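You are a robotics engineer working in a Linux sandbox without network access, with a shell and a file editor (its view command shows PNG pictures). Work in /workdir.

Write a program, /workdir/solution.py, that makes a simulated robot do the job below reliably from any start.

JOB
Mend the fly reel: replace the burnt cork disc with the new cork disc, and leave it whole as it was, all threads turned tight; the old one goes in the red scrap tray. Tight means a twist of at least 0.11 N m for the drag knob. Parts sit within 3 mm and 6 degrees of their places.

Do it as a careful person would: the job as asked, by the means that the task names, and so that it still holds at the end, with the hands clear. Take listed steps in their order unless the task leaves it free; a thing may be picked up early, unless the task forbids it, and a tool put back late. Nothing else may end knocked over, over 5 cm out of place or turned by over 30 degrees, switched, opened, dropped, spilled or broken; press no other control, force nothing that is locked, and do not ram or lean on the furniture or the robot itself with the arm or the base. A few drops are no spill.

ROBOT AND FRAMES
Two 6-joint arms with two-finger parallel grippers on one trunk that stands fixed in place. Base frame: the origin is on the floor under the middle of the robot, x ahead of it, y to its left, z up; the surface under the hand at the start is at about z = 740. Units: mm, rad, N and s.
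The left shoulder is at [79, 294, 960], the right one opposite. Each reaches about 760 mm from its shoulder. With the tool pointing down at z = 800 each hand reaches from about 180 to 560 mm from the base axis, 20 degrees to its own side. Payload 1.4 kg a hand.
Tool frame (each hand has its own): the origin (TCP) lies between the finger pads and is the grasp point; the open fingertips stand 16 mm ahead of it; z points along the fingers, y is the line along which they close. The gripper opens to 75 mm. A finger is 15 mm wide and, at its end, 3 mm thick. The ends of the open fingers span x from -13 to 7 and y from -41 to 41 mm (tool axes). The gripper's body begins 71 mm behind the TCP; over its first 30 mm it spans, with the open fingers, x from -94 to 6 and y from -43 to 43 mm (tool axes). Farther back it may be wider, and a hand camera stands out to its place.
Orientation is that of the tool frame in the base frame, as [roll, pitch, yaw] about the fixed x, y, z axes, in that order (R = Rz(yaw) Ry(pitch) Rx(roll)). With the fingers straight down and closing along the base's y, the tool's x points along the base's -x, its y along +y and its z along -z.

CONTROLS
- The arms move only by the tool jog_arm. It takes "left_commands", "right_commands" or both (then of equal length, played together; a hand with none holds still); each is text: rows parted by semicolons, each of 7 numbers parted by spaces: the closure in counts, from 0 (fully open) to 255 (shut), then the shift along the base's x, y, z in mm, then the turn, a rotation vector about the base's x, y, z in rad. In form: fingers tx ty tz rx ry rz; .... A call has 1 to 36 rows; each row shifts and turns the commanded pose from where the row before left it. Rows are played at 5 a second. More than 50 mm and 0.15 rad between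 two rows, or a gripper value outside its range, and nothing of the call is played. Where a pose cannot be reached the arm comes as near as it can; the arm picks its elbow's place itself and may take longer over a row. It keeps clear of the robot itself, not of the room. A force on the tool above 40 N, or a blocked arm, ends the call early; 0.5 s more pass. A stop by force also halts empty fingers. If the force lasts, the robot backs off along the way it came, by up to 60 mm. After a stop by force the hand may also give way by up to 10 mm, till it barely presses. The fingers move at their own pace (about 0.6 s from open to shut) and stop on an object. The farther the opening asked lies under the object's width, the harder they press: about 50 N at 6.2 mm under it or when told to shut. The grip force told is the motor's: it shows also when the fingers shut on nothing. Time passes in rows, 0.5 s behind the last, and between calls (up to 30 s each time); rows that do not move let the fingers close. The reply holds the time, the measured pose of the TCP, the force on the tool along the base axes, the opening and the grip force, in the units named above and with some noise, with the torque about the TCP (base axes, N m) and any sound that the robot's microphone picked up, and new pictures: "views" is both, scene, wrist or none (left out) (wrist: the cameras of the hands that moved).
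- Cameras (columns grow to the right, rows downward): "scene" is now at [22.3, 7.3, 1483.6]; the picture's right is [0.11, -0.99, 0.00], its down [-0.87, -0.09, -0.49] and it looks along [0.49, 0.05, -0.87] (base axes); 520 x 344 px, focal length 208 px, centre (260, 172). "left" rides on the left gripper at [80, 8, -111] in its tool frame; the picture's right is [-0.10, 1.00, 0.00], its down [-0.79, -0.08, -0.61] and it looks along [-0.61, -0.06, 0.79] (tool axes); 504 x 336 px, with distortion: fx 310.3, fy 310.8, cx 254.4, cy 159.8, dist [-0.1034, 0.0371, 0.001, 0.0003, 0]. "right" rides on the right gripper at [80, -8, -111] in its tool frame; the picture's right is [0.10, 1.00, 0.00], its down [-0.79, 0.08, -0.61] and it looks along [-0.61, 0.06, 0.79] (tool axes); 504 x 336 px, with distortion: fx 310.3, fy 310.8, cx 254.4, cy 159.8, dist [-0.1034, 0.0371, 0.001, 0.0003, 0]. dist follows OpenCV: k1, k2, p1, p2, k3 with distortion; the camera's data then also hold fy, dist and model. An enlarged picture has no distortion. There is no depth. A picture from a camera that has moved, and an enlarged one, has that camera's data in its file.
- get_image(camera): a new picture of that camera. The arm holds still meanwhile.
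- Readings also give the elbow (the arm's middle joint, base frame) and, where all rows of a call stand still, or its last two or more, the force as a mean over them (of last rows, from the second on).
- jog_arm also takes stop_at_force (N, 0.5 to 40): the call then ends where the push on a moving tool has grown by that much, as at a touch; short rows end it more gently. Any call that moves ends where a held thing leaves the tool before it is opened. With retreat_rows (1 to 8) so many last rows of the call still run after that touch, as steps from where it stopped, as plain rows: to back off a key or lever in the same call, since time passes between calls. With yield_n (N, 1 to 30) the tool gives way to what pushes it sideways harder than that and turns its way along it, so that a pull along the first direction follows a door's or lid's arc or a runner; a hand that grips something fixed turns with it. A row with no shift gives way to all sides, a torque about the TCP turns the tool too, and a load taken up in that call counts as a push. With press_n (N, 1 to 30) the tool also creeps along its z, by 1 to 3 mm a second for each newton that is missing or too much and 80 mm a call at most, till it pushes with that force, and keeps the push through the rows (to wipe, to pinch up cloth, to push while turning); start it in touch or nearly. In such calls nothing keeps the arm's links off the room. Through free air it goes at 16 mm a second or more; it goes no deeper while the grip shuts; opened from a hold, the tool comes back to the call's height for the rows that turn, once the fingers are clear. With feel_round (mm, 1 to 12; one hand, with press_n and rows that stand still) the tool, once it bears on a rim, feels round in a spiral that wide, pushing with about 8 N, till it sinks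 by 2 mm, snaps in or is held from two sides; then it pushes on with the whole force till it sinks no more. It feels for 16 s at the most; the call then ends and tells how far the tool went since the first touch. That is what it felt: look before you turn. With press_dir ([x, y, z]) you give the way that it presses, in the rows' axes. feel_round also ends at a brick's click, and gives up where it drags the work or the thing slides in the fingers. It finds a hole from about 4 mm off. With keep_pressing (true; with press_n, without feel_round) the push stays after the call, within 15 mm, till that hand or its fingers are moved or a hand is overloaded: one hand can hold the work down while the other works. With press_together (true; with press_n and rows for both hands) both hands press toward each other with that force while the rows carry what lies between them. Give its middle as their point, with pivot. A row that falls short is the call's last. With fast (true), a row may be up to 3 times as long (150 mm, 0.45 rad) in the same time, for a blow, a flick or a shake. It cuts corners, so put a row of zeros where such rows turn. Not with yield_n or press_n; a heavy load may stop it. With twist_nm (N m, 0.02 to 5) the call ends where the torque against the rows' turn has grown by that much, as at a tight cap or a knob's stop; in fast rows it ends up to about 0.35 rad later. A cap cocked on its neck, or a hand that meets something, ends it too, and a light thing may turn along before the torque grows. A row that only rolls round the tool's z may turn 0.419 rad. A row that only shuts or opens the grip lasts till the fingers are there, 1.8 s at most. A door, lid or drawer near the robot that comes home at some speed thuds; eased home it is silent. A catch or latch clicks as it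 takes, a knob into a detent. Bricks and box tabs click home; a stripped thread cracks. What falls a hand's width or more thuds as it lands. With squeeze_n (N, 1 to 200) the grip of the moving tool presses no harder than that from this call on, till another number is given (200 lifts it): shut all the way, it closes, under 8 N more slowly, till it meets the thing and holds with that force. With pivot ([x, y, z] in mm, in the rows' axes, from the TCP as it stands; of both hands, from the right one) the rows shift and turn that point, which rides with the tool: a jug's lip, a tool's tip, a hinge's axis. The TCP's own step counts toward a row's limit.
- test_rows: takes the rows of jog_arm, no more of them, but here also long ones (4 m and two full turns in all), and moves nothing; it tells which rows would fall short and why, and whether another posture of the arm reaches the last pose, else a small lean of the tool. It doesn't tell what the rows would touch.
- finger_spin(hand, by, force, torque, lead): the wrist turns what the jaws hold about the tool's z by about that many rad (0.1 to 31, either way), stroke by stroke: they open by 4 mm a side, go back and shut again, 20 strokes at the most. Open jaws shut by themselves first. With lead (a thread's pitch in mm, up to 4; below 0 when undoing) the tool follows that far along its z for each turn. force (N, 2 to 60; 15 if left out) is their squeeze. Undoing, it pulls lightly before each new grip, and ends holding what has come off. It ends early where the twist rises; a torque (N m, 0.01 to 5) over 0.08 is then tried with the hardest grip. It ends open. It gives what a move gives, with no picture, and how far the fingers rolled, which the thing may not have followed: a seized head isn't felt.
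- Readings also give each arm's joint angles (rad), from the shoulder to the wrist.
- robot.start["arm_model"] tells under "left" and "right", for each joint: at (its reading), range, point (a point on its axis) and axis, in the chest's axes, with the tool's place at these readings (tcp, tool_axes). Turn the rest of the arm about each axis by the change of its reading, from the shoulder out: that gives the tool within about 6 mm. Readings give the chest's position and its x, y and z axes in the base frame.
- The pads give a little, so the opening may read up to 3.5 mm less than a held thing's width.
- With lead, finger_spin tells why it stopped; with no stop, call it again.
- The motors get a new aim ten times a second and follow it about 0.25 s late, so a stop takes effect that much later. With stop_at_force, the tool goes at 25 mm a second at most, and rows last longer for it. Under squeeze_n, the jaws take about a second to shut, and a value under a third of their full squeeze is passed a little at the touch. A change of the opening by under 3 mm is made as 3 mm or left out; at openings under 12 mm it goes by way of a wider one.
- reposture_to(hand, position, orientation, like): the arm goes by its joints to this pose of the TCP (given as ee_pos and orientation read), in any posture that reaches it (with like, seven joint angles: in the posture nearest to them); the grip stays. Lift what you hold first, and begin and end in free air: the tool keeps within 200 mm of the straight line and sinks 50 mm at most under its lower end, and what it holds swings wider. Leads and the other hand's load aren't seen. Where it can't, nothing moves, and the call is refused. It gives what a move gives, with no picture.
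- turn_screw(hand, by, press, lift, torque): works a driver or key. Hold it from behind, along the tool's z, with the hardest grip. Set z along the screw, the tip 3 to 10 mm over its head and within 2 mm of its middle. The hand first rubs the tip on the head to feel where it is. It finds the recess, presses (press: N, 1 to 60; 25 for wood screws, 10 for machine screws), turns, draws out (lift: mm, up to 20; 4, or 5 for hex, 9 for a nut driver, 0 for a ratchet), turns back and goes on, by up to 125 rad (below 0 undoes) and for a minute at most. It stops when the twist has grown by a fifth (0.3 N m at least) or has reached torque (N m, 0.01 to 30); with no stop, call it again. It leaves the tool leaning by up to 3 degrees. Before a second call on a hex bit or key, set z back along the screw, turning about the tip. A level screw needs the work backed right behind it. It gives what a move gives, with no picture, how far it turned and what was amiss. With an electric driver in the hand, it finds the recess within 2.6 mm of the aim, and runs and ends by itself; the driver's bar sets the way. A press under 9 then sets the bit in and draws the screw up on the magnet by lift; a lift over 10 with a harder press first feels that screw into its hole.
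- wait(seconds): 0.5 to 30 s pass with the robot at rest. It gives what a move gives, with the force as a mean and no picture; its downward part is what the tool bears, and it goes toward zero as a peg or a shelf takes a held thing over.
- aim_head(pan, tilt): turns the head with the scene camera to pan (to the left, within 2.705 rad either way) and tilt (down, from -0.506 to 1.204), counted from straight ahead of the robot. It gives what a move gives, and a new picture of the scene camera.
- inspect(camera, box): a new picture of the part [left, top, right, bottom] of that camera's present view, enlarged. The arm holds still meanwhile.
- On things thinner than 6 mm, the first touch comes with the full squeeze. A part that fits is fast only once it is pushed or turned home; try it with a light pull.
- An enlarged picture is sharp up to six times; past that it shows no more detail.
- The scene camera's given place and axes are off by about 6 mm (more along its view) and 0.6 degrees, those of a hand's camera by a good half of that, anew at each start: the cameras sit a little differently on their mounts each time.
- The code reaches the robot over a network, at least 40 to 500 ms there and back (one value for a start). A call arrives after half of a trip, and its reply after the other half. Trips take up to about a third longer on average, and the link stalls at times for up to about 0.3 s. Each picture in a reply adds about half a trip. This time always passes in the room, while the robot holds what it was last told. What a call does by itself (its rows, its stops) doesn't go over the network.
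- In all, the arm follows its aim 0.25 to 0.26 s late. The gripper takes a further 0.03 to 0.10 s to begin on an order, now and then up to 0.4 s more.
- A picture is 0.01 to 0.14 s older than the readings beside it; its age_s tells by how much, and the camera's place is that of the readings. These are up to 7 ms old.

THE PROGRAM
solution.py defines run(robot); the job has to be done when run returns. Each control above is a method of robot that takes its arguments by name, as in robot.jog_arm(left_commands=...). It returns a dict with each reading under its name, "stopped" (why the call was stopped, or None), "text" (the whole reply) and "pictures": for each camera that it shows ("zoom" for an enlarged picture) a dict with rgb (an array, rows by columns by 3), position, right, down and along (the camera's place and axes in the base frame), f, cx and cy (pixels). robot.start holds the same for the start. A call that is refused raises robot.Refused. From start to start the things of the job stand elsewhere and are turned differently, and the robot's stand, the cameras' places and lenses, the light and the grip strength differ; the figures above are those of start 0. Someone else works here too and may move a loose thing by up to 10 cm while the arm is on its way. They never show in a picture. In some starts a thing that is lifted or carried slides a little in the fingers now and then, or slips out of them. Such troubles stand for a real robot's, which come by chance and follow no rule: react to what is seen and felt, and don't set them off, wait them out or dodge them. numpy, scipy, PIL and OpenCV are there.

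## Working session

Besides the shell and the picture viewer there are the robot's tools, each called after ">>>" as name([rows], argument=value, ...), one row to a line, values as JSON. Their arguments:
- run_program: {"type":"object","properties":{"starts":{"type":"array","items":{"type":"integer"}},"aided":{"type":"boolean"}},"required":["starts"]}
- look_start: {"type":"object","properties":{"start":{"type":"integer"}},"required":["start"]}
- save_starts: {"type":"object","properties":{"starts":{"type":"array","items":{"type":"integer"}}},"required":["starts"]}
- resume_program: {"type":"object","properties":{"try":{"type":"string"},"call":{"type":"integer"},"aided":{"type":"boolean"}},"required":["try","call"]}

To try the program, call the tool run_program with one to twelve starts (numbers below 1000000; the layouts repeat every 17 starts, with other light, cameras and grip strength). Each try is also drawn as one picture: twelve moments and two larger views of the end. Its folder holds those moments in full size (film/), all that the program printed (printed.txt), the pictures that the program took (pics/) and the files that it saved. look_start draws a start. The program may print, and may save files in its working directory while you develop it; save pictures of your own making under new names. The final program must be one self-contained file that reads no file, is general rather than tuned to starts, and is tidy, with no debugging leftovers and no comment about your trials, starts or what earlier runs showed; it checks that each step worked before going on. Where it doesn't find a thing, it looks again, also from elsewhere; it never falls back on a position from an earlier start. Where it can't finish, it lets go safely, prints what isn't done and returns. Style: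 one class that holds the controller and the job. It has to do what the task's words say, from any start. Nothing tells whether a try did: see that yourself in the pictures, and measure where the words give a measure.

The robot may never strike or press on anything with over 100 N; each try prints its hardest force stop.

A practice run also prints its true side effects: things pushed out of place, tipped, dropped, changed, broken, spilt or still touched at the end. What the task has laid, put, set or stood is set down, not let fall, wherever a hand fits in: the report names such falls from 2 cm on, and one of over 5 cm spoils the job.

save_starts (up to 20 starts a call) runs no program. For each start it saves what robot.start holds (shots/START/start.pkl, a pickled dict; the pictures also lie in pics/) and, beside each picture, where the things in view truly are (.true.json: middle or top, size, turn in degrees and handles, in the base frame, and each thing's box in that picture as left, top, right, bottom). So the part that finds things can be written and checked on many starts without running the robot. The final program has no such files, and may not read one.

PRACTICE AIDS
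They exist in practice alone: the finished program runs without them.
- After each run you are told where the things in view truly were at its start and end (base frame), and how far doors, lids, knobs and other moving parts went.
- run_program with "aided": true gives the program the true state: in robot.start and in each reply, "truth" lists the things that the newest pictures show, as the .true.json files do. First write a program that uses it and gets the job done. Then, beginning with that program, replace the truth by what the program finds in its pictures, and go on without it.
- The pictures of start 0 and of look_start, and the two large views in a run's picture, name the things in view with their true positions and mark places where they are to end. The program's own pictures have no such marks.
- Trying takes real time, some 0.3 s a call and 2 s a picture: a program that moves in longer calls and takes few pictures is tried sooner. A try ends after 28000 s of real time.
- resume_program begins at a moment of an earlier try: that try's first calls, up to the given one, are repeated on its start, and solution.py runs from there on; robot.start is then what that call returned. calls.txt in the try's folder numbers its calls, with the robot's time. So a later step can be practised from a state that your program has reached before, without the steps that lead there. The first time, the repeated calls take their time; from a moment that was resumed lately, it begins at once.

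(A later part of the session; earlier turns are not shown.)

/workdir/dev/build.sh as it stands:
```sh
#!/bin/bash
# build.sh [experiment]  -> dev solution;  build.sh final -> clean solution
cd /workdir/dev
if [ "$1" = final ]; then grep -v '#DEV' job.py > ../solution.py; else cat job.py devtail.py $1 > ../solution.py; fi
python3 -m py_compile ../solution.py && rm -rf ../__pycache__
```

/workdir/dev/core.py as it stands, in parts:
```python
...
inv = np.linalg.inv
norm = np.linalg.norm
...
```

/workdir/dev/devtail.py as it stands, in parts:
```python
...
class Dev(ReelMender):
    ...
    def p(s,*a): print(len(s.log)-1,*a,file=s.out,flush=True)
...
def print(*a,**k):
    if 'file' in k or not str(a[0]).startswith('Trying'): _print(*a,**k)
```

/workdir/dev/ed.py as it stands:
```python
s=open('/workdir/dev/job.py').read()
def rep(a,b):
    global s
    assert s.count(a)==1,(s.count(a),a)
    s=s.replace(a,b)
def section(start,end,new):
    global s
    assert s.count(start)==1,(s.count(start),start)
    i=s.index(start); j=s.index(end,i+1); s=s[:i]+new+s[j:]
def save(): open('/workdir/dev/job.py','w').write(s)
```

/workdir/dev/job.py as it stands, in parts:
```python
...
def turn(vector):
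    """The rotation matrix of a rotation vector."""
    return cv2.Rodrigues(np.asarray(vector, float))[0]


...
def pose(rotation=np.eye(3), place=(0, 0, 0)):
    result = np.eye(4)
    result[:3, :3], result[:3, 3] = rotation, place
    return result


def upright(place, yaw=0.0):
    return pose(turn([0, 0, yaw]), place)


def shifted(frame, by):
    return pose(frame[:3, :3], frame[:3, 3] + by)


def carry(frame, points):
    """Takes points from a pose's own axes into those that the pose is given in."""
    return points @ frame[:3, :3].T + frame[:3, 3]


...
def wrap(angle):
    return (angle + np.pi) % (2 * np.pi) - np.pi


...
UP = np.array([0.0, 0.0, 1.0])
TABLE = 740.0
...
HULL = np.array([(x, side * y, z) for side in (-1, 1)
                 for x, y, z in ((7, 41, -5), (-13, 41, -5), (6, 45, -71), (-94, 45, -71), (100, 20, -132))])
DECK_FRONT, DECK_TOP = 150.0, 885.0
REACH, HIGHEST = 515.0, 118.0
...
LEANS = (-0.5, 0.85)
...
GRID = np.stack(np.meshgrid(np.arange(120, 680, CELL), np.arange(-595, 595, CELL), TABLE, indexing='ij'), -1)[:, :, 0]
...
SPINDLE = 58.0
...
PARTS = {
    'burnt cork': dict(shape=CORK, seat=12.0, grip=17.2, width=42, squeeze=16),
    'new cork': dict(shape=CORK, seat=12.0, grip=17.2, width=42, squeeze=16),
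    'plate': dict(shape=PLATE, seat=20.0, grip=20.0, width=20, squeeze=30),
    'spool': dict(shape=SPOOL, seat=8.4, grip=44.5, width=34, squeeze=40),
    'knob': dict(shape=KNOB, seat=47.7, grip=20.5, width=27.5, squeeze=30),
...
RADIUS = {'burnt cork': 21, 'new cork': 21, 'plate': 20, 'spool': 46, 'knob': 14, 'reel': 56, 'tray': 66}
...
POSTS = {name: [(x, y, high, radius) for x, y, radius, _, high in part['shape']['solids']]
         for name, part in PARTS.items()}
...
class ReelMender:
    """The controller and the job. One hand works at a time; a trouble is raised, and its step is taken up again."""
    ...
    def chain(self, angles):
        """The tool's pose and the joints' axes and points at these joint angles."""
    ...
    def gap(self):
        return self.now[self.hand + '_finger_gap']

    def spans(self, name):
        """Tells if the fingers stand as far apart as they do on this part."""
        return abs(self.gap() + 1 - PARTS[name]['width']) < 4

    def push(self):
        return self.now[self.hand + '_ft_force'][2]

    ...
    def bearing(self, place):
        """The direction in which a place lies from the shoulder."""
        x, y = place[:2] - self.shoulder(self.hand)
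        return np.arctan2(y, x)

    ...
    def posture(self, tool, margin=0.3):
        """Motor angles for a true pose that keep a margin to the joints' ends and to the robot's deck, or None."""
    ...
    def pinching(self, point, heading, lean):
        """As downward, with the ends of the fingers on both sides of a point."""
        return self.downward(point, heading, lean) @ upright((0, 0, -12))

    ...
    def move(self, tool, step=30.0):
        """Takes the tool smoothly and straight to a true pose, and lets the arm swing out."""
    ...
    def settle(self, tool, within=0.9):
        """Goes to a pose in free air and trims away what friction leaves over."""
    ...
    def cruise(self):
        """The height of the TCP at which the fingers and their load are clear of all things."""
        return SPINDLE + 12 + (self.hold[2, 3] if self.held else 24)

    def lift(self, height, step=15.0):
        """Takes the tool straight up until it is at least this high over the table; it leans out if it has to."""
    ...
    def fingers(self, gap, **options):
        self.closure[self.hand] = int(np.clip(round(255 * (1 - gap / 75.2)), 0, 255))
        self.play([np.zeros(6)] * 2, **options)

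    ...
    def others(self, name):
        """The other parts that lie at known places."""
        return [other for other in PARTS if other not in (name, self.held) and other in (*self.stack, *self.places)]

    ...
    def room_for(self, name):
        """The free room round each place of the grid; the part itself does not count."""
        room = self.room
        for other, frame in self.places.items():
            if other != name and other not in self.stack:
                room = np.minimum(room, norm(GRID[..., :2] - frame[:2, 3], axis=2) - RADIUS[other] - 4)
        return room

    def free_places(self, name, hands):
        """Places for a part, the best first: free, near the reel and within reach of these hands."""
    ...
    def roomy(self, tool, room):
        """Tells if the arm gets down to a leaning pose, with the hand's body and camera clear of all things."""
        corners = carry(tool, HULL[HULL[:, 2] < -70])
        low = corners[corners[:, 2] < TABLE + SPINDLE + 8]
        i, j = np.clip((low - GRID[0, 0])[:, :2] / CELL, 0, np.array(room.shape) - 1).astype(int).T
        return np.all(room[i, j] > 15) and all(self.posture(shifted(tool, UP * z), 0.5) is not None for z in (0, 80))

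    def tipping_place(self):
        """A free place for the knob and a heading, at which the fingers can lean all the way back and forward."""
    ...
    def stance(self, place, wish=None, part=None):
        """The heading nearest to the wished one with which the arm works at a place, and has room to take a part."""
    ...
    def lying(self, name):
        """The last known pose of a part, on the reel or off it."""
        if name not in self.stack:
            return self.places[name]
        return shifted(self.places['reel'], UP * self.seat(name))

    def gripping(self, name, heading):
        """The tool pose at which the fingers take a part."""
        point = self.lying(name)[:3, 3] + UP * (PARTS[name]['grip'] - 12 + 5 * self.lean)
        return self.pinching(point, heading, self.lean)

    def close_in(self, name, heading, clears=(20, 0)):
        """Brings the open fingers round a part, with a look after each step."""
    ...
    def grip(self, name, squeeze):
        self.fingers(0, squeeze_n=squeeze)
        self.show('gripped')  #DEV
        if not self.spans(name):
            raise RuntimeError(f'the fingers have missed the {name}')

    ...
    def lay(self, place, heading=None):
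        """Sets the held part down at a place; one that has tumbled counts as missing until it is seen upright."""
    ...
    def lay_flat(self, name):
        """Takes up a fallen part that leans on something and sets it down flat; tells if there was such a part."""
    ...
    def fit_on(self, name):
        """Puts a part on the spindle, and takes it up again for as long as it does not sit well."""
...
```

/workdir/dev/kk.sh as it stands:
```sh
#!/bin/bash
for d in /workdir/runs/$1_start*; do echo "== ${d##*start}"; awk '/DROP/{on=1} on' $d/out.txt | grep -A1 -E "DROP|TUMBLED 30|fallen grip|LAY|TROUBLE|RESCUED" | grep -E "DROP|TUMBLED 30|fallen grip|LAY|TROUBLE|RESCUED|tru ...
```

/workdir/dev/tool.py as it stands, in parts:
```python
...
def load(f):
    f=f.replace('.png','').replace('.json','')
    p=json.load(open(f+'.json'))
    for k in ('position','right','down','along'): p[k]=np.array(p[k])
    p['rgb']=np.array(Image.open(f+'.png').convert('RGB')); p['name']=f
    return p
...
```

```bash
cd /workdir; ls shots | head -30; python3 - <<'E'
import json,glob
for s in sorted(glob.glob('/workdir/shots/*'),key=lambda p:int(p.split('/')[-1]))[:17]:
    f=glob.glob(s+'/**/*scene*.true.json',recursive=True)[0]
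    d=json.load(open(f))
    d=d if isinstance(d,list) else d.get('things',d)
    print(s.split('/')[-1],[(t['name'],[round(v) for v in t.get('centre',t.get('top',[0]))],t.get('size')) for t in d if not any(k in t['name'] for k in ('cork','plate','knob','spool'))])
E
```

```text
0
1
10
11
12
13
14
15
16
2
3
4
5
6
7
8
9
0 [('reel frame', [383, 2, 769], [104.0, 116.0, 58.0]), ('red scrap tray', [499, -157, 744], [100.0, 80.0]), ('reel service board', [474, 309, 750], [160.0, 200.0, 21.0]), ('scrap tray', [499, -157, 751], [110.0, 90.0, 22.0]), ('leaflet', [713, 116, 873], [420.0, 193.0, 265.0])]
1 [('reel frame', [327, 176, 769], [104.0, 116.0, 58.0]), ('red scrap tray', [418, -146, 744], [100.0, 80.0]), ('reel service board', [429, 381, 750], [160.0, 200.0, 21.0]), ('scrap tray', [418, -146, 751], [110.0, 90.0, 22.0]), ('leaflet', [667, 137, 873], [420.0, 193.0, 265.0])]
2 [('reel frame', [319, 22, 769], [104.0, 116.0, 58.0]), ('red scrap tray', [405, -223, 744], [100.0, 80.0]), ('scrap tray', [405, -223, 751], [110.0, 90.0, 22.0]), ('reel service board', [349, 240, 750], [160.0, 200.0, 21.0]), ('leaflet', [593, 2, 873], [420.0, 193.0, 265.0])]
3 [('reel frame', [331, -1, 769], [104.0, 116.0, 58.0]), ('red scrap tray', [464, -193, 744], [100.0, 80.0]), ('scrap tray', [464, -193, 751], [110.0, 90.0, 22.0]), ('reel service board', [398, 306, 750], [160.0, 200.0, 21.0]), ('leaflet', [670, 26, 873], [420.0, 193.0, 265.0])]
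4 [('reel frame', [349, 56, 769], [104.0, 116.0, 58.0]), ('red scrap tray', [416, -191, 744], [100.0, 80.0]), ('reel service board', [406, 288, 750], [160.0, 200.0, 21.0]), ('scrap tray', [416, -191, 751], [110.0, 90.0, 22.0]), ('leaflet', [662, 95, 873], [420.0, 193.0, 265.0])]
5 [('reel frame', [450, -130, 769], [104.0, 116.0, 58.0]), ('red scrap tray', [446, -297, 744], [100.0, 80.0]), ('scrap tray', [446, -297, 751], [110.0, 90.0, 22.0]), ('reel service board', [445, 151, 750], [160.0, 200.0, 21.0])]
6 [('reel frame', [385, 24, 769], [104.0, 116.0, 58.0]), ('red scrap tray', [432, -200, 744], [100.0, 80.0]), ('reel service board', [383, 249, 750], [160.0, 200.0, 21.0]), ('scrap tray', [432, -200, 751], [110.0, 90.0, 22.0]), ('leaflet', [619, -8, 873], [420.0, 193.0, 265.0])]
7 [('reel frame', [438, -51, 769], [104.0, 116.0, 58.0]), ('red scrap tray', [458, -217, 744], [100.0, 80.0]), ('scrap tray', [458, -217, 751], [110.0, 90.0, 22.0]), ('reel service board', [479, 216, 750], [160.0, 200.0, 21.0]), ('leaflet', [719, -53, 873], [420.0, 193.0, 265.0])]
8 [('reel frame', [443, 84, 769], [104.0, 116.0, 58.0]), ('red scrap tray', [514, -221, 744], [100.0, 80.0]), ('reel service board', [487, 297, 750], [160.0, 200.0, 21.0]), ('scrap tray', [514, -221, 751], [110.0, 90.0, 22.0])]
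9 [('reel frame', [321, 7, 769], [104.0, 116.0, 58.0]), ('reel service board', [427, 260, 750], [160.0, 200.0, 21.0]), ('scrap tray', [413, -186, 751], [110.0, 90.0, 22.0]), ('leaflet', [666, 14, 873], [420.0, 193.0, 265.0])]
10 [('reel frame', [459, -54, 769], [104.0, 116.0, 58.0]), ('red scrap tray', [474, -254, 744], [100.0, 80.0]), ('reel service board', [416, 238, 750], [160.0, 200.0, 21.0]), ('scrap tray', [474, -254, 751], [110.0, 90.0, 22.0]), ('leaflet', [661, -51, 873], [420.0, 193.0, 265.0])]
11 [('reel frame', [343, -14, 769], [104.0, 116.0, 58.0]), ('red scrap tray', [453, -364, 744], [100.0, 80.0]), ('reel service board', [415, 187, 750], [160.0, 200.0, 21.0]), ('scrap tray', [453, -364, 751], [110.0, 90.0, 22.0]), ('leaflet', [671, -43, 873], [420.0, 193.0, 265.0])]
12 [('reel frame', [383, -69, 769], [104.0, 116.0, 58.0]), ('red scrap tray', [482, -337, 744], [100.0, 80.0]), ('reel service board', [423, 119, 750], [160.0, 200.0, 21.0]), ('scrap tray', [482, -337, 751], [110.0, 90.0, 22.0])]
13 [('reel frame', [417, -59, 769], [104.0, 116.0, 58.0]), ('red scrap tray', [506, -217, 744], [100.0, 80.0]), ('scrap tray', [506, -217, 751], [110.0, 90.0, 22.0]), ('reel service board', [470, 220, 750], [160.0, 200.0, 21.0]), ('leaflet', [707, -62, 873], [420.0, 193.0, 265.0])]
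14 [('reel frame', [353, -81, 769], [104.0, 116.0, 58.0]), ('red scrap tray', [465, -281, 744], [100.0, 80.0]), ('scrap tray', [465, -281, 751], [110.0, 90.0, 22.0]), ('reel service board', [418, 232, 750], [160.0, 200.0, 21.0]), ('leaflet', [666, -29, 873], [420.0, 193.0, 265.0])]
15 [('reel frame', [347, -108, 769], [104.0, 116.0, 58.0]), ('red scrap tray', [495, -320, 744], [100.0, 80.0]), ('scrap tray', [495, -320, 751], [110.0, 90.0, 22.0]), ('reel service board', [461, 221, 750], [160.0, 200.0, 21.0])]
16 [('reel frame', [480, 82, 769], [104.0, 116.0, 58.0]), ('red scrap tray', [509, -133, 744], [100.0, 80.0]), ('reel service board', [435, 369, 750], [160.0, 200.0, 21.0]), ('scrap tray', [509, -133, 751], [110.0, 90.0, 22.0])]
```

View /workdir/start0/pics/000_scene.png

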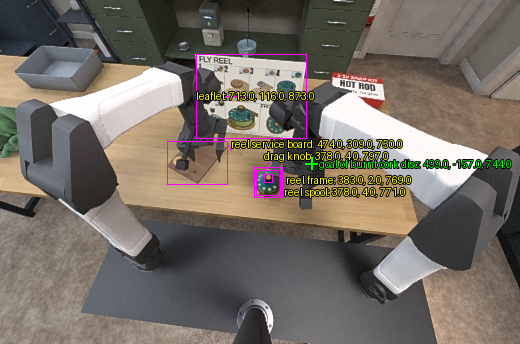

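```bash
cd /workdir/dev && cp job.py job_v10a.py && export PYTHONPATH=.:$PYTHONPATH && cat > /tmp/p40.py <<'E'
import ed
ed.rep('''"""
import cv2
import numpy as np''','''"""
from itertools import product

import cv2
import numpy as np''')
ed.rep('''        self.snags = []  # posts where the fingers did not get through''','''        self.snags = []  # where the fingertips have been sent since the last good grip''')
ed.section('    def spans(self, name):','    def push(self):','''    def spans(self, name):
        """Tells if the fingers stand as far apart as they do on this part; a fallen knob may be held by its ends."""
        return (-14 if name == self.missing == 'knob' else -4) < self.gap() + 1 - PARTS[name]['width'] < 4

''')
ed.rep('''        """Motor angles for a true pose that keep a margin to the joints' ends and to the robot's deck, or None."""''',
'''        """Motor angles for a true pose that keep a margin to the joints' ends and to the robot itself, or None."""''')
ed.rep('''        x, _, z = carry(self.chain(angles)[0], HULL).T
        low, high = arm['range'].T
        clear = np.all((x > DECK_FRONT + 30 * margin) | (z > DECK_TOP))
''','''        hull = carry(self.chain(angles)[0], HULL)
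        low, high = arm['range'].T
        clear = np.all((hull[:, 0] > DECK_FRONT + 30 * margin) | (hull[:, 2] > DECK_TOP))
        clear &= self.away(self.hand, hull).min() > NEAREST + 30 * margin
''')
ed.rep('''# the deck that the arms stand on, how far from a shoulder and how high a hand works, the wrist's longest stroke,
# and how far the fingers can lean back and forward with their ends at the table.''','''# the deck that the arms stand on, how near to a shoulder, how far from it and how high a hand works, the wrist's
# longest stroke, and how far the fingers can lean back and forward with their ends at the table.''')
ed.rep('REACH, HIGHEST = 515.0, 118.0','NEAREST, REACH, HIGHEST = 70.0, 515.0, 118.0')
ed.rep('''            self.move(shifted(tool, (share - 1) * miss), 10)

''','''            self.move(shifted(tool, (share - 1) * miss), 10)
        if norm(miss) > 12:
            raise RuntimeError(f'the {self.hand} hand does not get to {tool[:3, 3].round()}')

''')
ed.rep('for back in range(0, 400, 10):','for back in sorted(range(-150, 400, 10), key=abs):')
ed.rep('out + roll / (1 + back / 100)','out + roll / (1 + abs(back) / 100)')
ed.section('    def room_for(self, name):','    # ---- calibration','''    def free_places(self, name, hands):
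        """Places for a part, the best first: free, near the reel and within reach of these hands."""
        room, need = self.room, max(45, RADIUS[name] + 12)
        for other, frame in self.places.items():
            if other != name and other not in self.stack:
                room = np.minimum(room, norm(GRID[..., :2] - frame[:2, 3], axis=2) - RADIUS[other] - 4)
        cost = norm(GRID - self.places['reel'][:3, 3], axis=2) + 2 * np.maximum(DECK_FRONT + 160 - GRID[..., 0], 0)
        cost += 1.5 * np.maximum(need + 20 - room, 0) + 20 * np.maximum(need - room, 0)
        for hand in hands:
            away = self.away(hand, GRID)
            cost += 0.3 * away + 1.5 * np.maximum(away - 455, 0) + 20 * np.maximum(abs(away - 365) - 135, 0)
        return GRID.reshape(-1, 3)[np.argsort(cost, axis=None)]

''')
ed.section('    def fingertips(self, name, heading):','    def stance(self','''    @staticmethod
    def fingertips(name, tool):
        """Where the tips of the open fingers stand on both sides of a part."""
        aside = PARTS[name]['width'] / 2 + 10
        return carry(tool, np.array([(0, -aside, 16), (0, aside, 16)]))

    def obstacles(self, name):
        """The posts that can stand in the way of the fingers at a part."""
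        things, posts = [] if name == self.missing else [name], []
        if name not in self.stack:
            things += ['reel', 'tray', *self.others(name)]
            posts += [(x, y, z + 5, 1) for x, y, z in self.snags]
        for thing in things:
            posts += [(*carry(self.lying(thing), np.array(top)), radius) for *top, radius in POSTS[thing]]
        return np.array(posts)

    def crowding(self, name, tool, posts):
        """How much room the open fingers lack at a part; the higher a post is, the farther ahead they meet it."""
        ahead, aside, over = ((self.fingertips(name, tool)[:, None] - posts[:, :3]) @ tool[:3, :3]).T
        lack = 10 + posts[:, 3:] - np.hypot(ahead - np.clip(ahead, 0, over), aside)
        return lack[over > 0].max(initial=0)

''')
ed.rep('''        costs = {roll: abs(roll - best) + (0.4 * self.crowding(part, out + roll) if part else 0)
                 for roll in (best, *np.linspace(-1.7, 1.7, 35))}
''','''        costs = {roll: abs(roll - best) for roll in (best, *ROLLS)}
        if part:
            posts = self.obstacles(part)
            for roll in costs:
                costs[roll] += 0.4 * self.crowding(part, self.gripping(part, out + roll), posts)
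''')
ed.rep("np.clip(wrap(wish - out), -1.7, 1.7)","np.clip(wrap(wish - out), ROLLS[0], ROLLS[-1])")
ed.rep('''STROKE = 3.4
''','''ROLLS = np.linspace(-1.7, 1.7, 35)
STROKE = 3.4
''')
ed.rep('''how high a hand works, the wrist's
# longest stroke, and''','''how high a hand works, the wrist's
# turns and longest stroke, and''')
ed.section("        self.p('   heading', np.degrees","        tool = self.tool()\n        self.held, self.hold = name",'''        self.p('   heading', np.degrees([wish, heading]), round(self.crowding(name, self.gripping(name, heading), self.obstacles(name)), 1))  #DEV
        self.snags.extend(self.fingertips(name, self.gripping(name, heading)))
        self.close_in(name, heading)
        self.grip(name, PARTS[name]['squeeze'])
''')
ed.rep('''            raise RuntimeError(f'the fingers have missed the {name}')
''','''            raise RuntimeError(f'the fingers have missed the {name}')
        self.snags.clear()
''')
ed.section('    def fallen_grip(self, name, frame):','    def lay_flat(self','''    def roomy(self, tool):
        """Tells if the arm gets down to a leaning pose, with the hand's body clear of the reel and what lies beyond."""
        corners = carry(tool, HULL[HULL[:, 2] < -70])
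        beyond = max(self.places[name][0, 3] for name in ('reel', 'tray')) + 60
        for corner in corners[corners[:, 2] < TABLE + SPINDLE + 8]:
            gaps = [norm(corner[:2] - self.lying(name)[:2, 3]) - RADIUS[name] for name in ('reel', 'spool')]
            if min(gaps) < 20 or corner[0] > beyond or corner[2] < TABLE + 27:
                return False
        return all(self.posture(shifted(tool, UP * z), 0.5) is not None for z in (0, 80))

    def fallen_grip(self, name, frame):
        """The tool pose that takes a tilted part most squarely where there is room, and the lean that rights it."""
        point, posts, grips = carry(frame, UP * (PARTS[name]['grip'] - 12)), self.obstacles(name), []
        for roll, lean, outward in product(ROLLS, np.linspace(LEANS[0], 0.55, 15), (0, 0.15, 0.3)):
            tool = upright(point, self.bearing(point)) @ pose(turn([0, -outward, 0])) @ self.pinching(0, roll, lean)
            x, skew, z = -frame[:3, 2] @ tool[:3, :3]
            righting = np.arctan2(x, z)
            cost = 4 * abs(skew) + abs(righting) + 0.2 * lean + 0.1 * abs(roll) + 3 * outward
            grips.append((cost + 0.4 * self.crowding(name, tool, posts), tool, righting))
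        for _, tool, righting in sorted(grips, key=lambda grip: grip[0]):
            if self.roomy(tool):
                self.p('   fallen grip', round(_, 1), 'skew', round(frame[:3, 2] @ tool[:3, 1], 2), 'crowd', round(self.crowding(name, tool, posts), 1), np.degrees([righting, np.arccos(-tool[2, 2]), wrap(self.heading(tool) - self.bearing(point))]).round())  #DEV
                return tool, righting
        raise RuntimeError(f'the {self.hand} hand does not reach the fallen {name}')

    def take_fallen(self, name, frame):
        """Lifts a tilted part."""
        tool, self.lean = self.fallen_grip(name, frame)
        self.fingers(PARTS[name]['width'] + 13)
        self.snags.extend(self.fingertips(name, tool))
        for clear in (50, 20):
            self.settle(shifted(tool, UP * clear), 1.5)
        self.move(tool, 5)
        self.grip(name, PARTS[name]['squeeze'])
        self.held, self.hold = name, inv(tool) @ frame
        if name == 'knob':
            self.lean = np.clip(self.lean, *LEANS)
            self.hold = inv(self.pinching(UP * 13, 0, self.lean))
        self.lift(self.cruise() + RADIUS[name] * norm(frame[:2, 2]), 7)

''')
ed.rep('''    def stand_up(self):''','''    def tipping_place(self):
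        """A free place for the knob and a heading, at which the fingers can lean all the way back and forward."""
        for place in self.free_places('knob', [self.hand])[:15000:50]:
            for heading in self.bearing(place) + np.array([0.7, -0.7, 1.2, -1.2]):
                if all(self.roomy(self.pinching(place + UP * 12, heading, lean)) for lean in LEANS):
                    return place, heading
        raise RuntimeError('there is no room to turn the knob over')

    def stand_up(self):''')
ed.rep('''            self.lean = np.clip(self.lean, *LEANS)
            self.hold = inv(self.pinching(UP * 13, 0, self.lean))
            self.lay(place, heading)''','''            self.lay(place, heading)''')
ed.rep('''        """Puts a part on the spindle, and takes it up again for as long as it does not sit well."""
''','''        """Puts a part on the spindle, and takes it up again for as long as it does not sit well."""
        if name == 'knob' and name not in self.stack:
            self.fit_on('spool')
''')
ed.save()
E
python3 /tmp/p40.py && ./build.sh e19.py && grep -v '#DEV' job.py | awk 'length>120{print NR": "length}'; python3 - <<'E'
import sys; sys.path.insert(0,'/workdir/dev')
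import numpy as np
exec(open('/workdir/dev/job.py').read())
r=ReelMender.__new__(ReelMender)
for lean in (-0.5,0,0.55,0.85):
    t=r.pinching(np.array([0,0,12.]),0,lean); print(lean,carry(t,HULL[HULL[:,2]<-70])[:3].round())
print(r.pinching(0,0.3,0.2).round(2))
E
cat replay.py | head -40
```

```text
-0.5 [[ 35. -45.  88.]
 [122. -45.  40.]
 [-19. -20. 186.]]
0 [[  -6.  -45.   95.]
 [  94.  -45.   95.]
 [-100.  -20.  156.]]
0.55 [[ -48.  -45.   80.]
 [  37.  -45.  132.]
 [-161.  -20.   82.]]
0.85 [[ -66.  -45.   62.]
 [  -0.  -45.  137.]
 [-174.  -20.   32.]]
[[-0.94 -0.3   0.19 -2.28]
 [-0.29  0.96  0.06 -0.7 ]
 [-0.2   0.   -0.98 11.76]
 [ 0.    0.    0.    1.  ]]
"""dev-only: rebuild views of a run offline; free-dimension fits with Core-style shapes"""
import sys,glob,pickle,os
sys.path.insert(0,'/workdir/dev')
import job
from job import *
Core=ReelMender
from PIL import Image
from scipy.optimize import least_squares
np.set_printoptions(precision=2,suppress=True,linewidth=200)
class Fake: pass
def open_run(d,cls=None):
    d=d if d[0]=='/' else '/workdir/runs/'+d; log,fits=pickle.load(open(d+'/log.pkl','rb'))
    files=sorted(f for f in glob.glob(d+'/pics/*.png') if not os.path.basename(f).startswith('000'))
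    files.sort(key=lambda f:int(os.path.basename(f).split('_')[0])); k=0
    for c,p in log[0][3]['pictures'].items():
        if os.path.exists(f'{d}/pics/000_{c}.png'): p['rgb']=np.array(Image.open(f'{d}/pics/000_{c}.png').convert('RGB'))
    for e in log[1:]:
        for c,p in (e[3].get('pictures') or {}).items():
            p['file']=files[k] if k<len(files) else None; k+=1
    r=Fake(); r.start=log[0][3]; c=(cls or ReelMender)(r); c.log=log; c.fits=fits; c.dir=d
    c.p=c.seen=c.show=c.tr=lambda *a,**k:None
    c.truth={}
    for e in log:
        for t in e[3].get('truth') or []: c.truth.setdefault(t['name'],t)
    return c
def get(c,n):
    """view of log entry n, with the controller's state of that time"""
    e=c.log[n]; p=dict(list(e[3]['pictures'].values())[0]); p['rgb']=np.array(Image.open(p['file']).convert('RGB'))
    c.now=[x[3] for x in c.log[:n+1] if 'left_ee_pos' in x[3]][-1]
    for k,x in e[4].items(): setattr(c,k,x.copy() if isinstance(x,(dict,list)) else x)
    v=c.view(p,e[2].get('camera') in('left','right')); v['n']=n; return v
def samples(shape,eye):
    P,T=[],[]
    for x,y,r,z,*a in shape.get('rings',()):
        a0,a1=np.radians(a) if a else (0,2*np.pi); n=int(shape.get('n',60)); t=a0+(np.arange(n)+.5)*(a1-a0)/n
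        P.append(np.c_[x+r*np.cos(t),y+r*np.sin(t),0*t+z]); T.append(np.c_[-np.sin(t),np.cos(t),0*t])
    L=[np.array(l,float) for l in shape.get('lines',())]
    for r,lo,hi in shape.get('flanks',()):
        for s in(-1,1):
            t=np.arctan2(eye[1],eye[0])+s*np.arccos(min(1,r/norm(eye[:2]))); L.append(np.array([[r*np.cos(t),r*np.sin(t),z] for z in(lo,hi)]))
```

```bash
cd /workdir/dev && export PYTHONPATH=.:$PYTHONPATH && python3 - <<'E'
import ed
ed.rep('''come to lie on the spindle."""
        self.stack.append(name)
''','''come to lie on the spindle."""
        if name not in self.stack:
            self.stack.append(name)
''')
ed.save()
E
./build.sh e19.py
```

```text
(no output)
```

>>> run_program(starts=[136,138,139,140,141,142], aided=true)

```text
start 136: the program ran to its end; ended at 916 s after 409 calls; force stops 0; side effects: none; picture: runs/038_start136/film.png
truly, at the start (base frame, mm): reel frame middle [383.0, 2.0, 769.0], turned -111.0 degrees; new cork disc middle [434.0, 373.0, 760.0], turned -114.0 degrees; reel spool middle [378.0, 4.0, 771.0], turned -111.0 degrees; drag knob middle [378.0, 4.0, 797.0], turned -111.0 degrees; red scrap tray top [498.0, -157.0, 744.0], turned 96.0 degrees; reel service board middle [474.0, 309.0, 750.0], turned -114.0 degrees; scrap tray middle [498.0, -157.0, 751.0], turned -84.0 degrees; leaflet middle [713.0, 116.0, 873.0], turned -90.0 degrees
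truly, at the end (base frame, mm): reel frame middle [384.0, 0.0, 769.0], turned -110.0 degrees; new cork disc middle [434.0, 373.0, 760.0], turned -114.0 degrees; reel spool middle [378.0, 3.0, 771.0], turned -112.0 degrees; drag knob middle [334.0, 115.0, 749.0], turned -94.0 degrees; red scrap tray top [498.0, -157.0, 744.0], turned 96.0 degrees; reel service board middle [474.0, 309.0, 750.0], turned -114.0 degrees; scrap tray middle [498.0, -157.0, 751.0], turned -84.0 degrees; leaflet middle [713.0, 116.0, 873.0], turned -90.0 degrees

start 138: the program ran to its end; ended at 936 s after 452 calls; force stops 0; side effects: none; picture: runs/038_start138/film.png
truly, at the start (base frame, mm): reel frame middle [319.0, 22.0, 769.0], turned -101.0 degrees; new cork disc middle [274.0, 244.0, 760.0], turned -59.0 degrees; reel spool middle [314.0, 23.0, 771.0], turned -101.0 degrees; drag knob middle [314.0, 23.0, 797.0], turned -101.0 degrees; red scrap tray top [405.0, -223.0, 744.0], turned 77.0 degrees; reel service board middle [349.0, 240.0, 750.0], turned -59.0 degrees; scrap tray middle [405.0, -223.0, 751.0], turned -103.0 degrees; leaflet middle [593.0, 2.0, 873.0], turned -89.0 degrees
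truly, at the end (base frame, mm): reel frame middle [316.0, 24.0, 769.0], turned -101.0 degrees; new cork disc middle [274.0, 244.0, 760.0], turned -59.0 degrees; reel spool middle [310.0, 25.0, 771.0], turned -101.0 degrees; drag knob middle [305.0, 376.0, 749.0], turned -15.0 degrees; red scrap tray top [405.0, -223.0, 744.0], turned 77.0 degrees; reel service board middle [349.0, 240.0, 750.0], turned -59.0 degrees; scrap tray middle [405.0, -223.0, 751.0], turned -103.0 degrees; leaflet middle [593.0, 2.0, 873.0], turned -89.0 degrees

start 139: the program ran to its end; ended at 834 s after 398 calls; force stops 0; side effects: none; picture: runs/038_start139/film.png
truly, at the start (base frame, mm): reel frame middle [331.0, -2.0, 769.0], turned -62.0 degrees; new cork disc middle [348.0, 362.0, 760.0], turned -104.0 degrees; reel spool middle [325.0, -4.0, 771.0], turned -62.0 degrees; drag knob middle [325.0, -4.0, 797.0], turned -62.0 degrees; red scrap tray top [464.0, -193.0, 744.0], turned 116.0 degrees; reel service board middle [399.0, 306.0, 750.0], turned -104.0 degrees; scrap tray middle [464.0, -193.0, 751.0], turned -64.0 degrees; leaflet middle [670.0, 26.0, 873.0], turned -95.0 degrees
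truly, at the end (base frame, mm): reel frame middle [337.0, -12.0, 769.0], turned -68.0 degrees; new cork disc middle [348.0, 362.0, 760.0], turned -104.0 degrees; reel spool middle [331.0, -15.0, 771.0], turned -98.0 degrees; drag knob middle [358.0, 72.0, 749.0], turned 62.0 degrees; red scrap tray top [464.0, -193.0, 744.0], turned 116.0 degrees; scrap tray middle [464.0, -193.0, 751.0], turned -64.0 degrees; reel service board middle [399.0, 306.0, 750.0], turned -104.0 degrees; leaflet middle [670.0, 26.0, 873.0], turned -95.0 degrees

start 140: the program ran to its end; ended at 3373 s after 1487 calls; force stops 0; side effects: none; picture: runs/038_start140/film.png
truly, at the start (base frame, mm): reel frame middle [349.0, 56.0, 769.0], turned -122.0 degrees; new cork disc middle [354.0, 342.0, 760.0], turned -102.0 degrees; reel spool middle [344.0, 60.0, 771.0], turned -122.0 degrees; drag knob middle [344.0, 60.0, 797.0], turned -122.0 degrees; red scrap tray top [416.0, -191.0, 744.0], turned 117.0 degrees; reel service board middle [406.0, 288.0, 750.0], turned -102.0 degrees; scrap tray middle [416.0, -191.0, 751.0], turned -63.0 degrees; leaflet middle [662.0, 95.0, 873.0], turned -96.0 degrees
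truly, at the end (base frame, mm): reel frame middle [344.0, 59.0, 769.0], turned -121.0 degrees; reel spool middle [339.0, 62.0, 771.0], turned -121.0 degrees; drag knob middle [267.0, 144.0, 749.0], turned 17.0 degrees; red scrap tray top [416.0, -191.0, 744.0], turned 117.0 degrees; reel service board middle [406.0, 288.0, 750.0], turned -102.0 degrees; scrap tray middle [416.0, -191.0, 751.0], turned -63.0 degrees; leaflet middle [662.0, 95.0, 873.0], turned -96.0 degrees
RuntimeError("stopped in row 4 (left hand): the arm was blocked (arm near the robot's body

start 141: the program ran to its end; ended at 1027 s after 448 calls; force stops 0; side effects: none; picture: runs/038_start141/film.png
truly, at the start (base frame, mm): reel frame middle [450.0, -130.0, 769.0], turned -60.0 degrees; new cork disc middle [386.0, 196.0, 760.0], turned -93.0 degrees; reel spool middle [445.0, -133.0, 771.0], turned -60.0 degrees; drag knob middle [445.0, -133.0, 797.0], turned -60.0 degrees; red scrap tray top [446.0, -297.0, 744.0], turned 87.0 degrees; scrap tray middle [446.0, -297.0, 751.0], turned -93.0 degrees; reel service board middle [445.0, 151.0, 750.0], turned -93.0 degrees; leaflet middle [706.0, 48.0, 873.0], turned -94.0 degrees
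truly, at the end (base frame, mm): reel frame middle [451.0, -130.0, 769.0], turned -58.0 degrees; new cork disc middle [386.0, 196.0, 760.0], turned -93.0 degrees; reel spool middle [446.0, -133.0, 771.0], turned -29.0 degrees; drag knob middle [328.0, -188.0, 749.0], turned -43.0 degrees; red scrap tray top [446.0, -297.0, 744.0], turned 87.0 degrees; scrap tray middle [446.0, -297.0, 751.0], turned -93.0 degrees; reel service board middle [445.0, 151.0, 750.0], turned -93.0 degrees

start 142: the program ran to its end; ended at 824 s after 406 calls; force stops 0; side effects: none; picture: runs/038_start142/film.png
truly, at the start (base frame, mm): reel frame middle [385.0, 24.0, 769.0], turned -97.0 degrees; new cork disc middle [318.0, 286.0, 760.0], turned -85.0 degrees; reel spool middle [379.0, 25.0, 771.0], turned -97.0 degrees; drag knob middle [379.0, 25.0, 797.0], turned -97.0 degrees; red scrap tray top [432.0, -200.0, 744.0], turned 88.0 degrees; reel service board middle [383.0, 249.0, 750.0], turned -85.0 degrees; scrap tray middle [432.0, -200.0, 751.0], turned -92.0 degrees; leaflet middle [619.0, -8.0, 873.0], turned -92.0 degrees
truly, at the end (base frame, mm): reel frame middle [383.0, 25.0, 769.0], turned -96.0 degrees; new cork disc middle [318.0, 286.0, 760.0], turned -85.0 degrees; reel spool middle [377.0, 25.0, 771.0], turned -96.0 degrees; drag knob middle [306.0, 106.0, 749.0], turned 141.0 degrees; red scrap tray top [432.0, -200.0, 744.0], turned 88.0 degrees; reel service board middle [383.0, 249.0, 750.0], turned -85.0 degrees; scrap tray middle [432.0, -200.0, 751.0], turned -92.0 degrees; leaflet middle [619.0, -8.0, 873.0], turned -92.0 degrees
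```

```bash
cd /workdir && dev/kk.sh 038 32 | cut -c1-110 | head -210
```

```text
== 136

215 DROP 19 [357 -10.53]
215 TROUBLE ('dropped')
234 TUMBLED 30 0.58 [285 -18.51 749. ] [ 1. -90.] T[296,-19,749],-56,0
234 RESCUED spool T[296,-19,749],-56,0
251 DROP 29 [341 -63]
251 TROUBLE ('dropped')
267 TUMBLED 30 0.59 [335 -61 783. ] [ 1. -90.] T[345,-4,785],-56,0
267 fallen grip 0.4 skew -02 crowd 0 [ 10. 10. -57.]
276 LAY knob [ 315. -117 740. ]
300 TUMBLED 30 0.53 [ 314 -116 747. ] [ 1. -90.] T[325,-115,749],-79,0
300 RESCUED spool T[325,-115,749],-79,0
319 DROP 12 [361 10.75]
319 TROUBLE ('dropped')
339 TUMBLED 30 0.59 [308 68.48 749. ] [ 1. -90.] T[319,68,749],-70,0
339 RESCUED spool T[319,68,749],-70,0
360 DROP 46 [376 44.72]
360 TROUBLE ('dropped')
376 TUMBLED 30 0.68 [385 159 752. ] [ 90. 111.] T[394,157,754],-170,90
376 fallen grip 1.2 skew 0 crowd 0 [-58. 32. -46.]
385 LAY knob [312 112 740. ]
409 TUMBLED 30 0.62 [324 116 747. ] [ 1. -90.] T[334,115,749],-94,0
409 RESCUED spool T[334,115,749],-94,0

== 138

235 DROP 55 [301 -15.91]
235 TROUBLE ('dropped')
252 TUMBLED 30 0.68 [ 338 -1566 752. ] [ 90. -135.] T[341,-149,754],135,90
252 fallen grip 1.2 skew -01 crowd 0 [-58. 32. 17.]
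260 LAY knob [ 345. -122 740. ]
284 TUMBLED 30 0.53 [ 355 -126 747. ] [ 1. -90.] T[356,-120,749],120,0
284 RESCUED spool T[356,-120,749],120,0
303 DROP 10 [303. 24.36]
303 TROUBLE ('dropped')
323 TUMBLED 30 0.57 [243 65.23 749. ] [ 1. -90.] T[243,70,749],134,0
323 RESCUED spool T[243,70,749],134,0
339 DROP 104 [310 121]
339 TROUBLE ('dropped')
355 TUMBLED 30 0.51 [307 122 755. ] [ 1. -90.] T[309,128,757],145,0
355 fallen grip 0.1 skew -01 crowd 0 [-2. 3. 0.]
362 LAY knob [305. 370. 740.]
386 TUMBLED 30 0.58 [304 371 747. ] [ 1. -90.] T[306,377,749],-123,0
386 RESCUED spool T[306,377,749],-123,0
401 DROP 56 [300 54.62]
401 TROUBLE ('dropped')
417 TUMBLED 30 0.61 [301. 54.64 783. ] [ 1. -90.] T[301,61,785],-122,0
417 fallen grip 0.1 skew -01 crowd 0 [ 2. 1. -6.]
428 LAY knob [305. 370. 740.]
452 TUMBLED 30 0.57 [302 369 747. ] [ 1. -90.] T[305,376,749],-15,0
452 RESCUED spool T[305,376,749],-15,0

== 139

222 DROP 42 [338 44.79]
222 TROUBLE ('dropped')
238 TUMBLED 30 0.52 [3378 44.23 783. ] [ 1. -90.] T[333,37,785],-54,0
238 fallen grip 0.2 skew 0 crowd 0 [ -2. 3. -63.]
248 LAY knob [340. 127 740. ]
272 TUMBLED 30 0.52 [340 129 747. ] [ 1. -90.] T[338,120,749],59,0
272 RESCUED spool T[338,120,749],59,0
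290 DROP 83 [389 60.3 ]
290 TROUBLE ('dropped')
306 TUMBLED 30 0.56 [391 59.46 747. ] [ 1. -90.] T[387,50,749],59,0
306 RESCUED spool T[387,50,749],59,0
311 TROUBLE ('the knob is no longer where it was')
332 DROP 67 [320 69.37]
332 TROUBLE ('dropped')
348 TUMBLED 30 0.55 [3211 68.81 747. ] [ 1. -90.] T[318,61,749],61,0
348 RESCUED spool T[318,61,749],61,0
355 TROUBLE ('something is in the way of the fingers')
363 TROUBLE ('something is in the way of the fingers')
382 DROP 87 [361 82.21]
382 TROUBLE ('dropped')
398 TUMBLED 30 0.53 [361 80.51 747. ] [ 1. -90.] T[358,72,749],62,0
398 RESCUED spool T[358,72,749],62,0

== 140

223 DROP 34 [317 87.84]
223 TROUBLE ('dropped')
239 TUMBLED 30 0.65 [317 90.14 783. ] [ 1. -90.] T[311,84,785],-114,0
239 fallen grip 0.1 skew -01 crowd 0 [-2. 3. 0.]
247 LAY knob [255. 167 740. ]
271 TUMBLED 30 0.61 [256 167 749. ] [ 1. -90.] T[250,160,749],-178,0
271 RESCUED spool T[250,160,749],-178,0
290 DROP 43 [332 106]
290 TROUBLE ('dropped')
306 TUMBLED 30 0.61 [332 107 783. ] [ 1. -90.] T[327,102,785],-177,0
306 fallen grip 0.1 skew -01 crowd 0 [ -2. 3. -11.]
312 LAY knob [255. 167 740. ]
336 TUMBLED 30 0.61 [253 169 751. ] [ 1. -90.] T[248,162,749],122,0
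336 RESCUED spool T[248,162,749],122,0
341 TROUBLE ('the knob is no longer where it was')
363 DROP 28 [330 89.99]
363 TROUBLE ('dropped')
379 TUMBLED 30 0.72 [323 96.76 787] [ 38. 143.] T[319,90,788],108,46
379 fallen grip 0.3 skew -0 crowd 0 [-11. 27. 0.]
388 LAY knob [255. 167 740. ]
412 TUMBLED 30 0.6 [255 164 751. ] [ 1. -90.] T[250,156,749],53,0
412 RESCUED spool T[250,156,749],53,0
428 DROP 10 [341 76.48]
428 TROUBLE ('dropped')
447 TUMBLED 30 0.74 [320 186 748] [135. 153.] T[315,181,749],-16,180
447 fallen grip 2.2 skew -03 crowd 0 [-112. 23. -6.]
454 LAY knob [270. 147 740. ]
478 TUMBLED 30 0.75 [2748 157 748] [135. 133.] T[268,151,749],-90,180
478 fallen grip 2.5 skew 03 crowd 0 [-138. 3. -11.]
486 LAY knob [270. 147 740. ]
510 TUMBLED 30 0.76 [270 1542 750] [135. -70.] T[267,146,749],-150,180

== 141

226 DROP 66 [ 435 -200]
226 TROUBLE ('dropped')
242 TUMBLED 30 0.46 [ 434 -200 747. ] [ 1. -90.] T[439,-203,749],-49,0
242 RESCUED spool T[439,-203,749],-49,0
253 TROUBLE ('something is in the way of the fingers')
263 TROUBLE ('something is in the way of the fingers')
273 TROUBLE ('something is in the way of the fingers')
298 DROP 23 [ 433 -155]
298 TROUBLE ('dropped')
314 TUMBLED 30 0.64 [ 397 -191 756. ] [ 90. -61.] T[402,-193,754],32,90
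314 fallen grip 1.8 skew 0.12 crowd 0 [ 70. 20. -86.]
323 LAY knob [ 325. -182 740. ]
348 TUMBLED 30 0.58 [ 327 -188 747. ] [ 1. -90.] T[333,-191,749],-103,0
348 RESCUED spool T[333,-191,749],-103,0
368 DROP 89 [406 -50.86]
368 TROUBLE ('dropped')
384 TUMBLED 30 0.47 [406 -52.27 749. ] [ 1. -90.] T[409,-56,749],-103,0
384 RESCUED spool T[409,-56,749],-103,0
399 DROP 27 [ 426 -156]
399 TROUBLE ('dropped')
415 TUMBLED 30 0.55 [ 425 -157 783. ] [ 1. -90.] T[429,-160,785],-103,0
415 fallen grip 0.5 skew -01 crowd 0 [18. 19. 11.]
424 LAY knob [ 325. -182 740. ]
448 TUMBLED 30 0.58 [ 323 -184 747. ] [ 1. -90.] T[328,-188,749],-43,0
448 RESCUED spool T[328,-188,749],-43,0

== 142

228 DROP 77 [356 94.21]
228 TROUBLE ('dropped')
245 TUMBLED 30 0.56 [355 93.37 747. ] [ 1. -90.] T[353,99,749],-86,0
245 RESCUED spool T[353,99,749],-86,0
262 DROP 103 [402 119]
262 TROUBLE ('dropped')
278 TUMBLED 30 0.57 [401 118 747. ] [ 1. -90.] T[399,123,749],-85,0
278 RESCUED spool T[399,123,749],-85,0
297 DROP 35 [3565 42.49]
297 TROUBLE ('dropped')
313 TUMBLED 30 0.54 [356 42.51 783. ] [ 1. -90.] T[353,48,785],-85,0
313 fallen grip 0.1 skew -01 crowd 0 [2. 1. 6.]
320 LAY knob [310. 100. 740.]
344 TUMBLED 30 0.55 [308 103 747. ] [ 1. -90.] T[305,108,749],-157,0
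344 RESCUED spool T[305,108,749],-157,0
359 DROP 42 [342 31.9 ]
359 TROUBLE ('dropped')
375 TUMBLED 30 0.47 [342 32.77 785. ] [ 1. -90.] T[338,38,785],-155,0
375 fallen grip 0.1 skew -01 crowd 0 [-2. 3. 0.]
382 LAY knob [310. 100. 740.]
406 TUMBLED 30 0.57 [309 101 747. ] [ 1. -90.] T[306,106,749],141,0
406 RESCUED spool T[306,106,749],141,0
```

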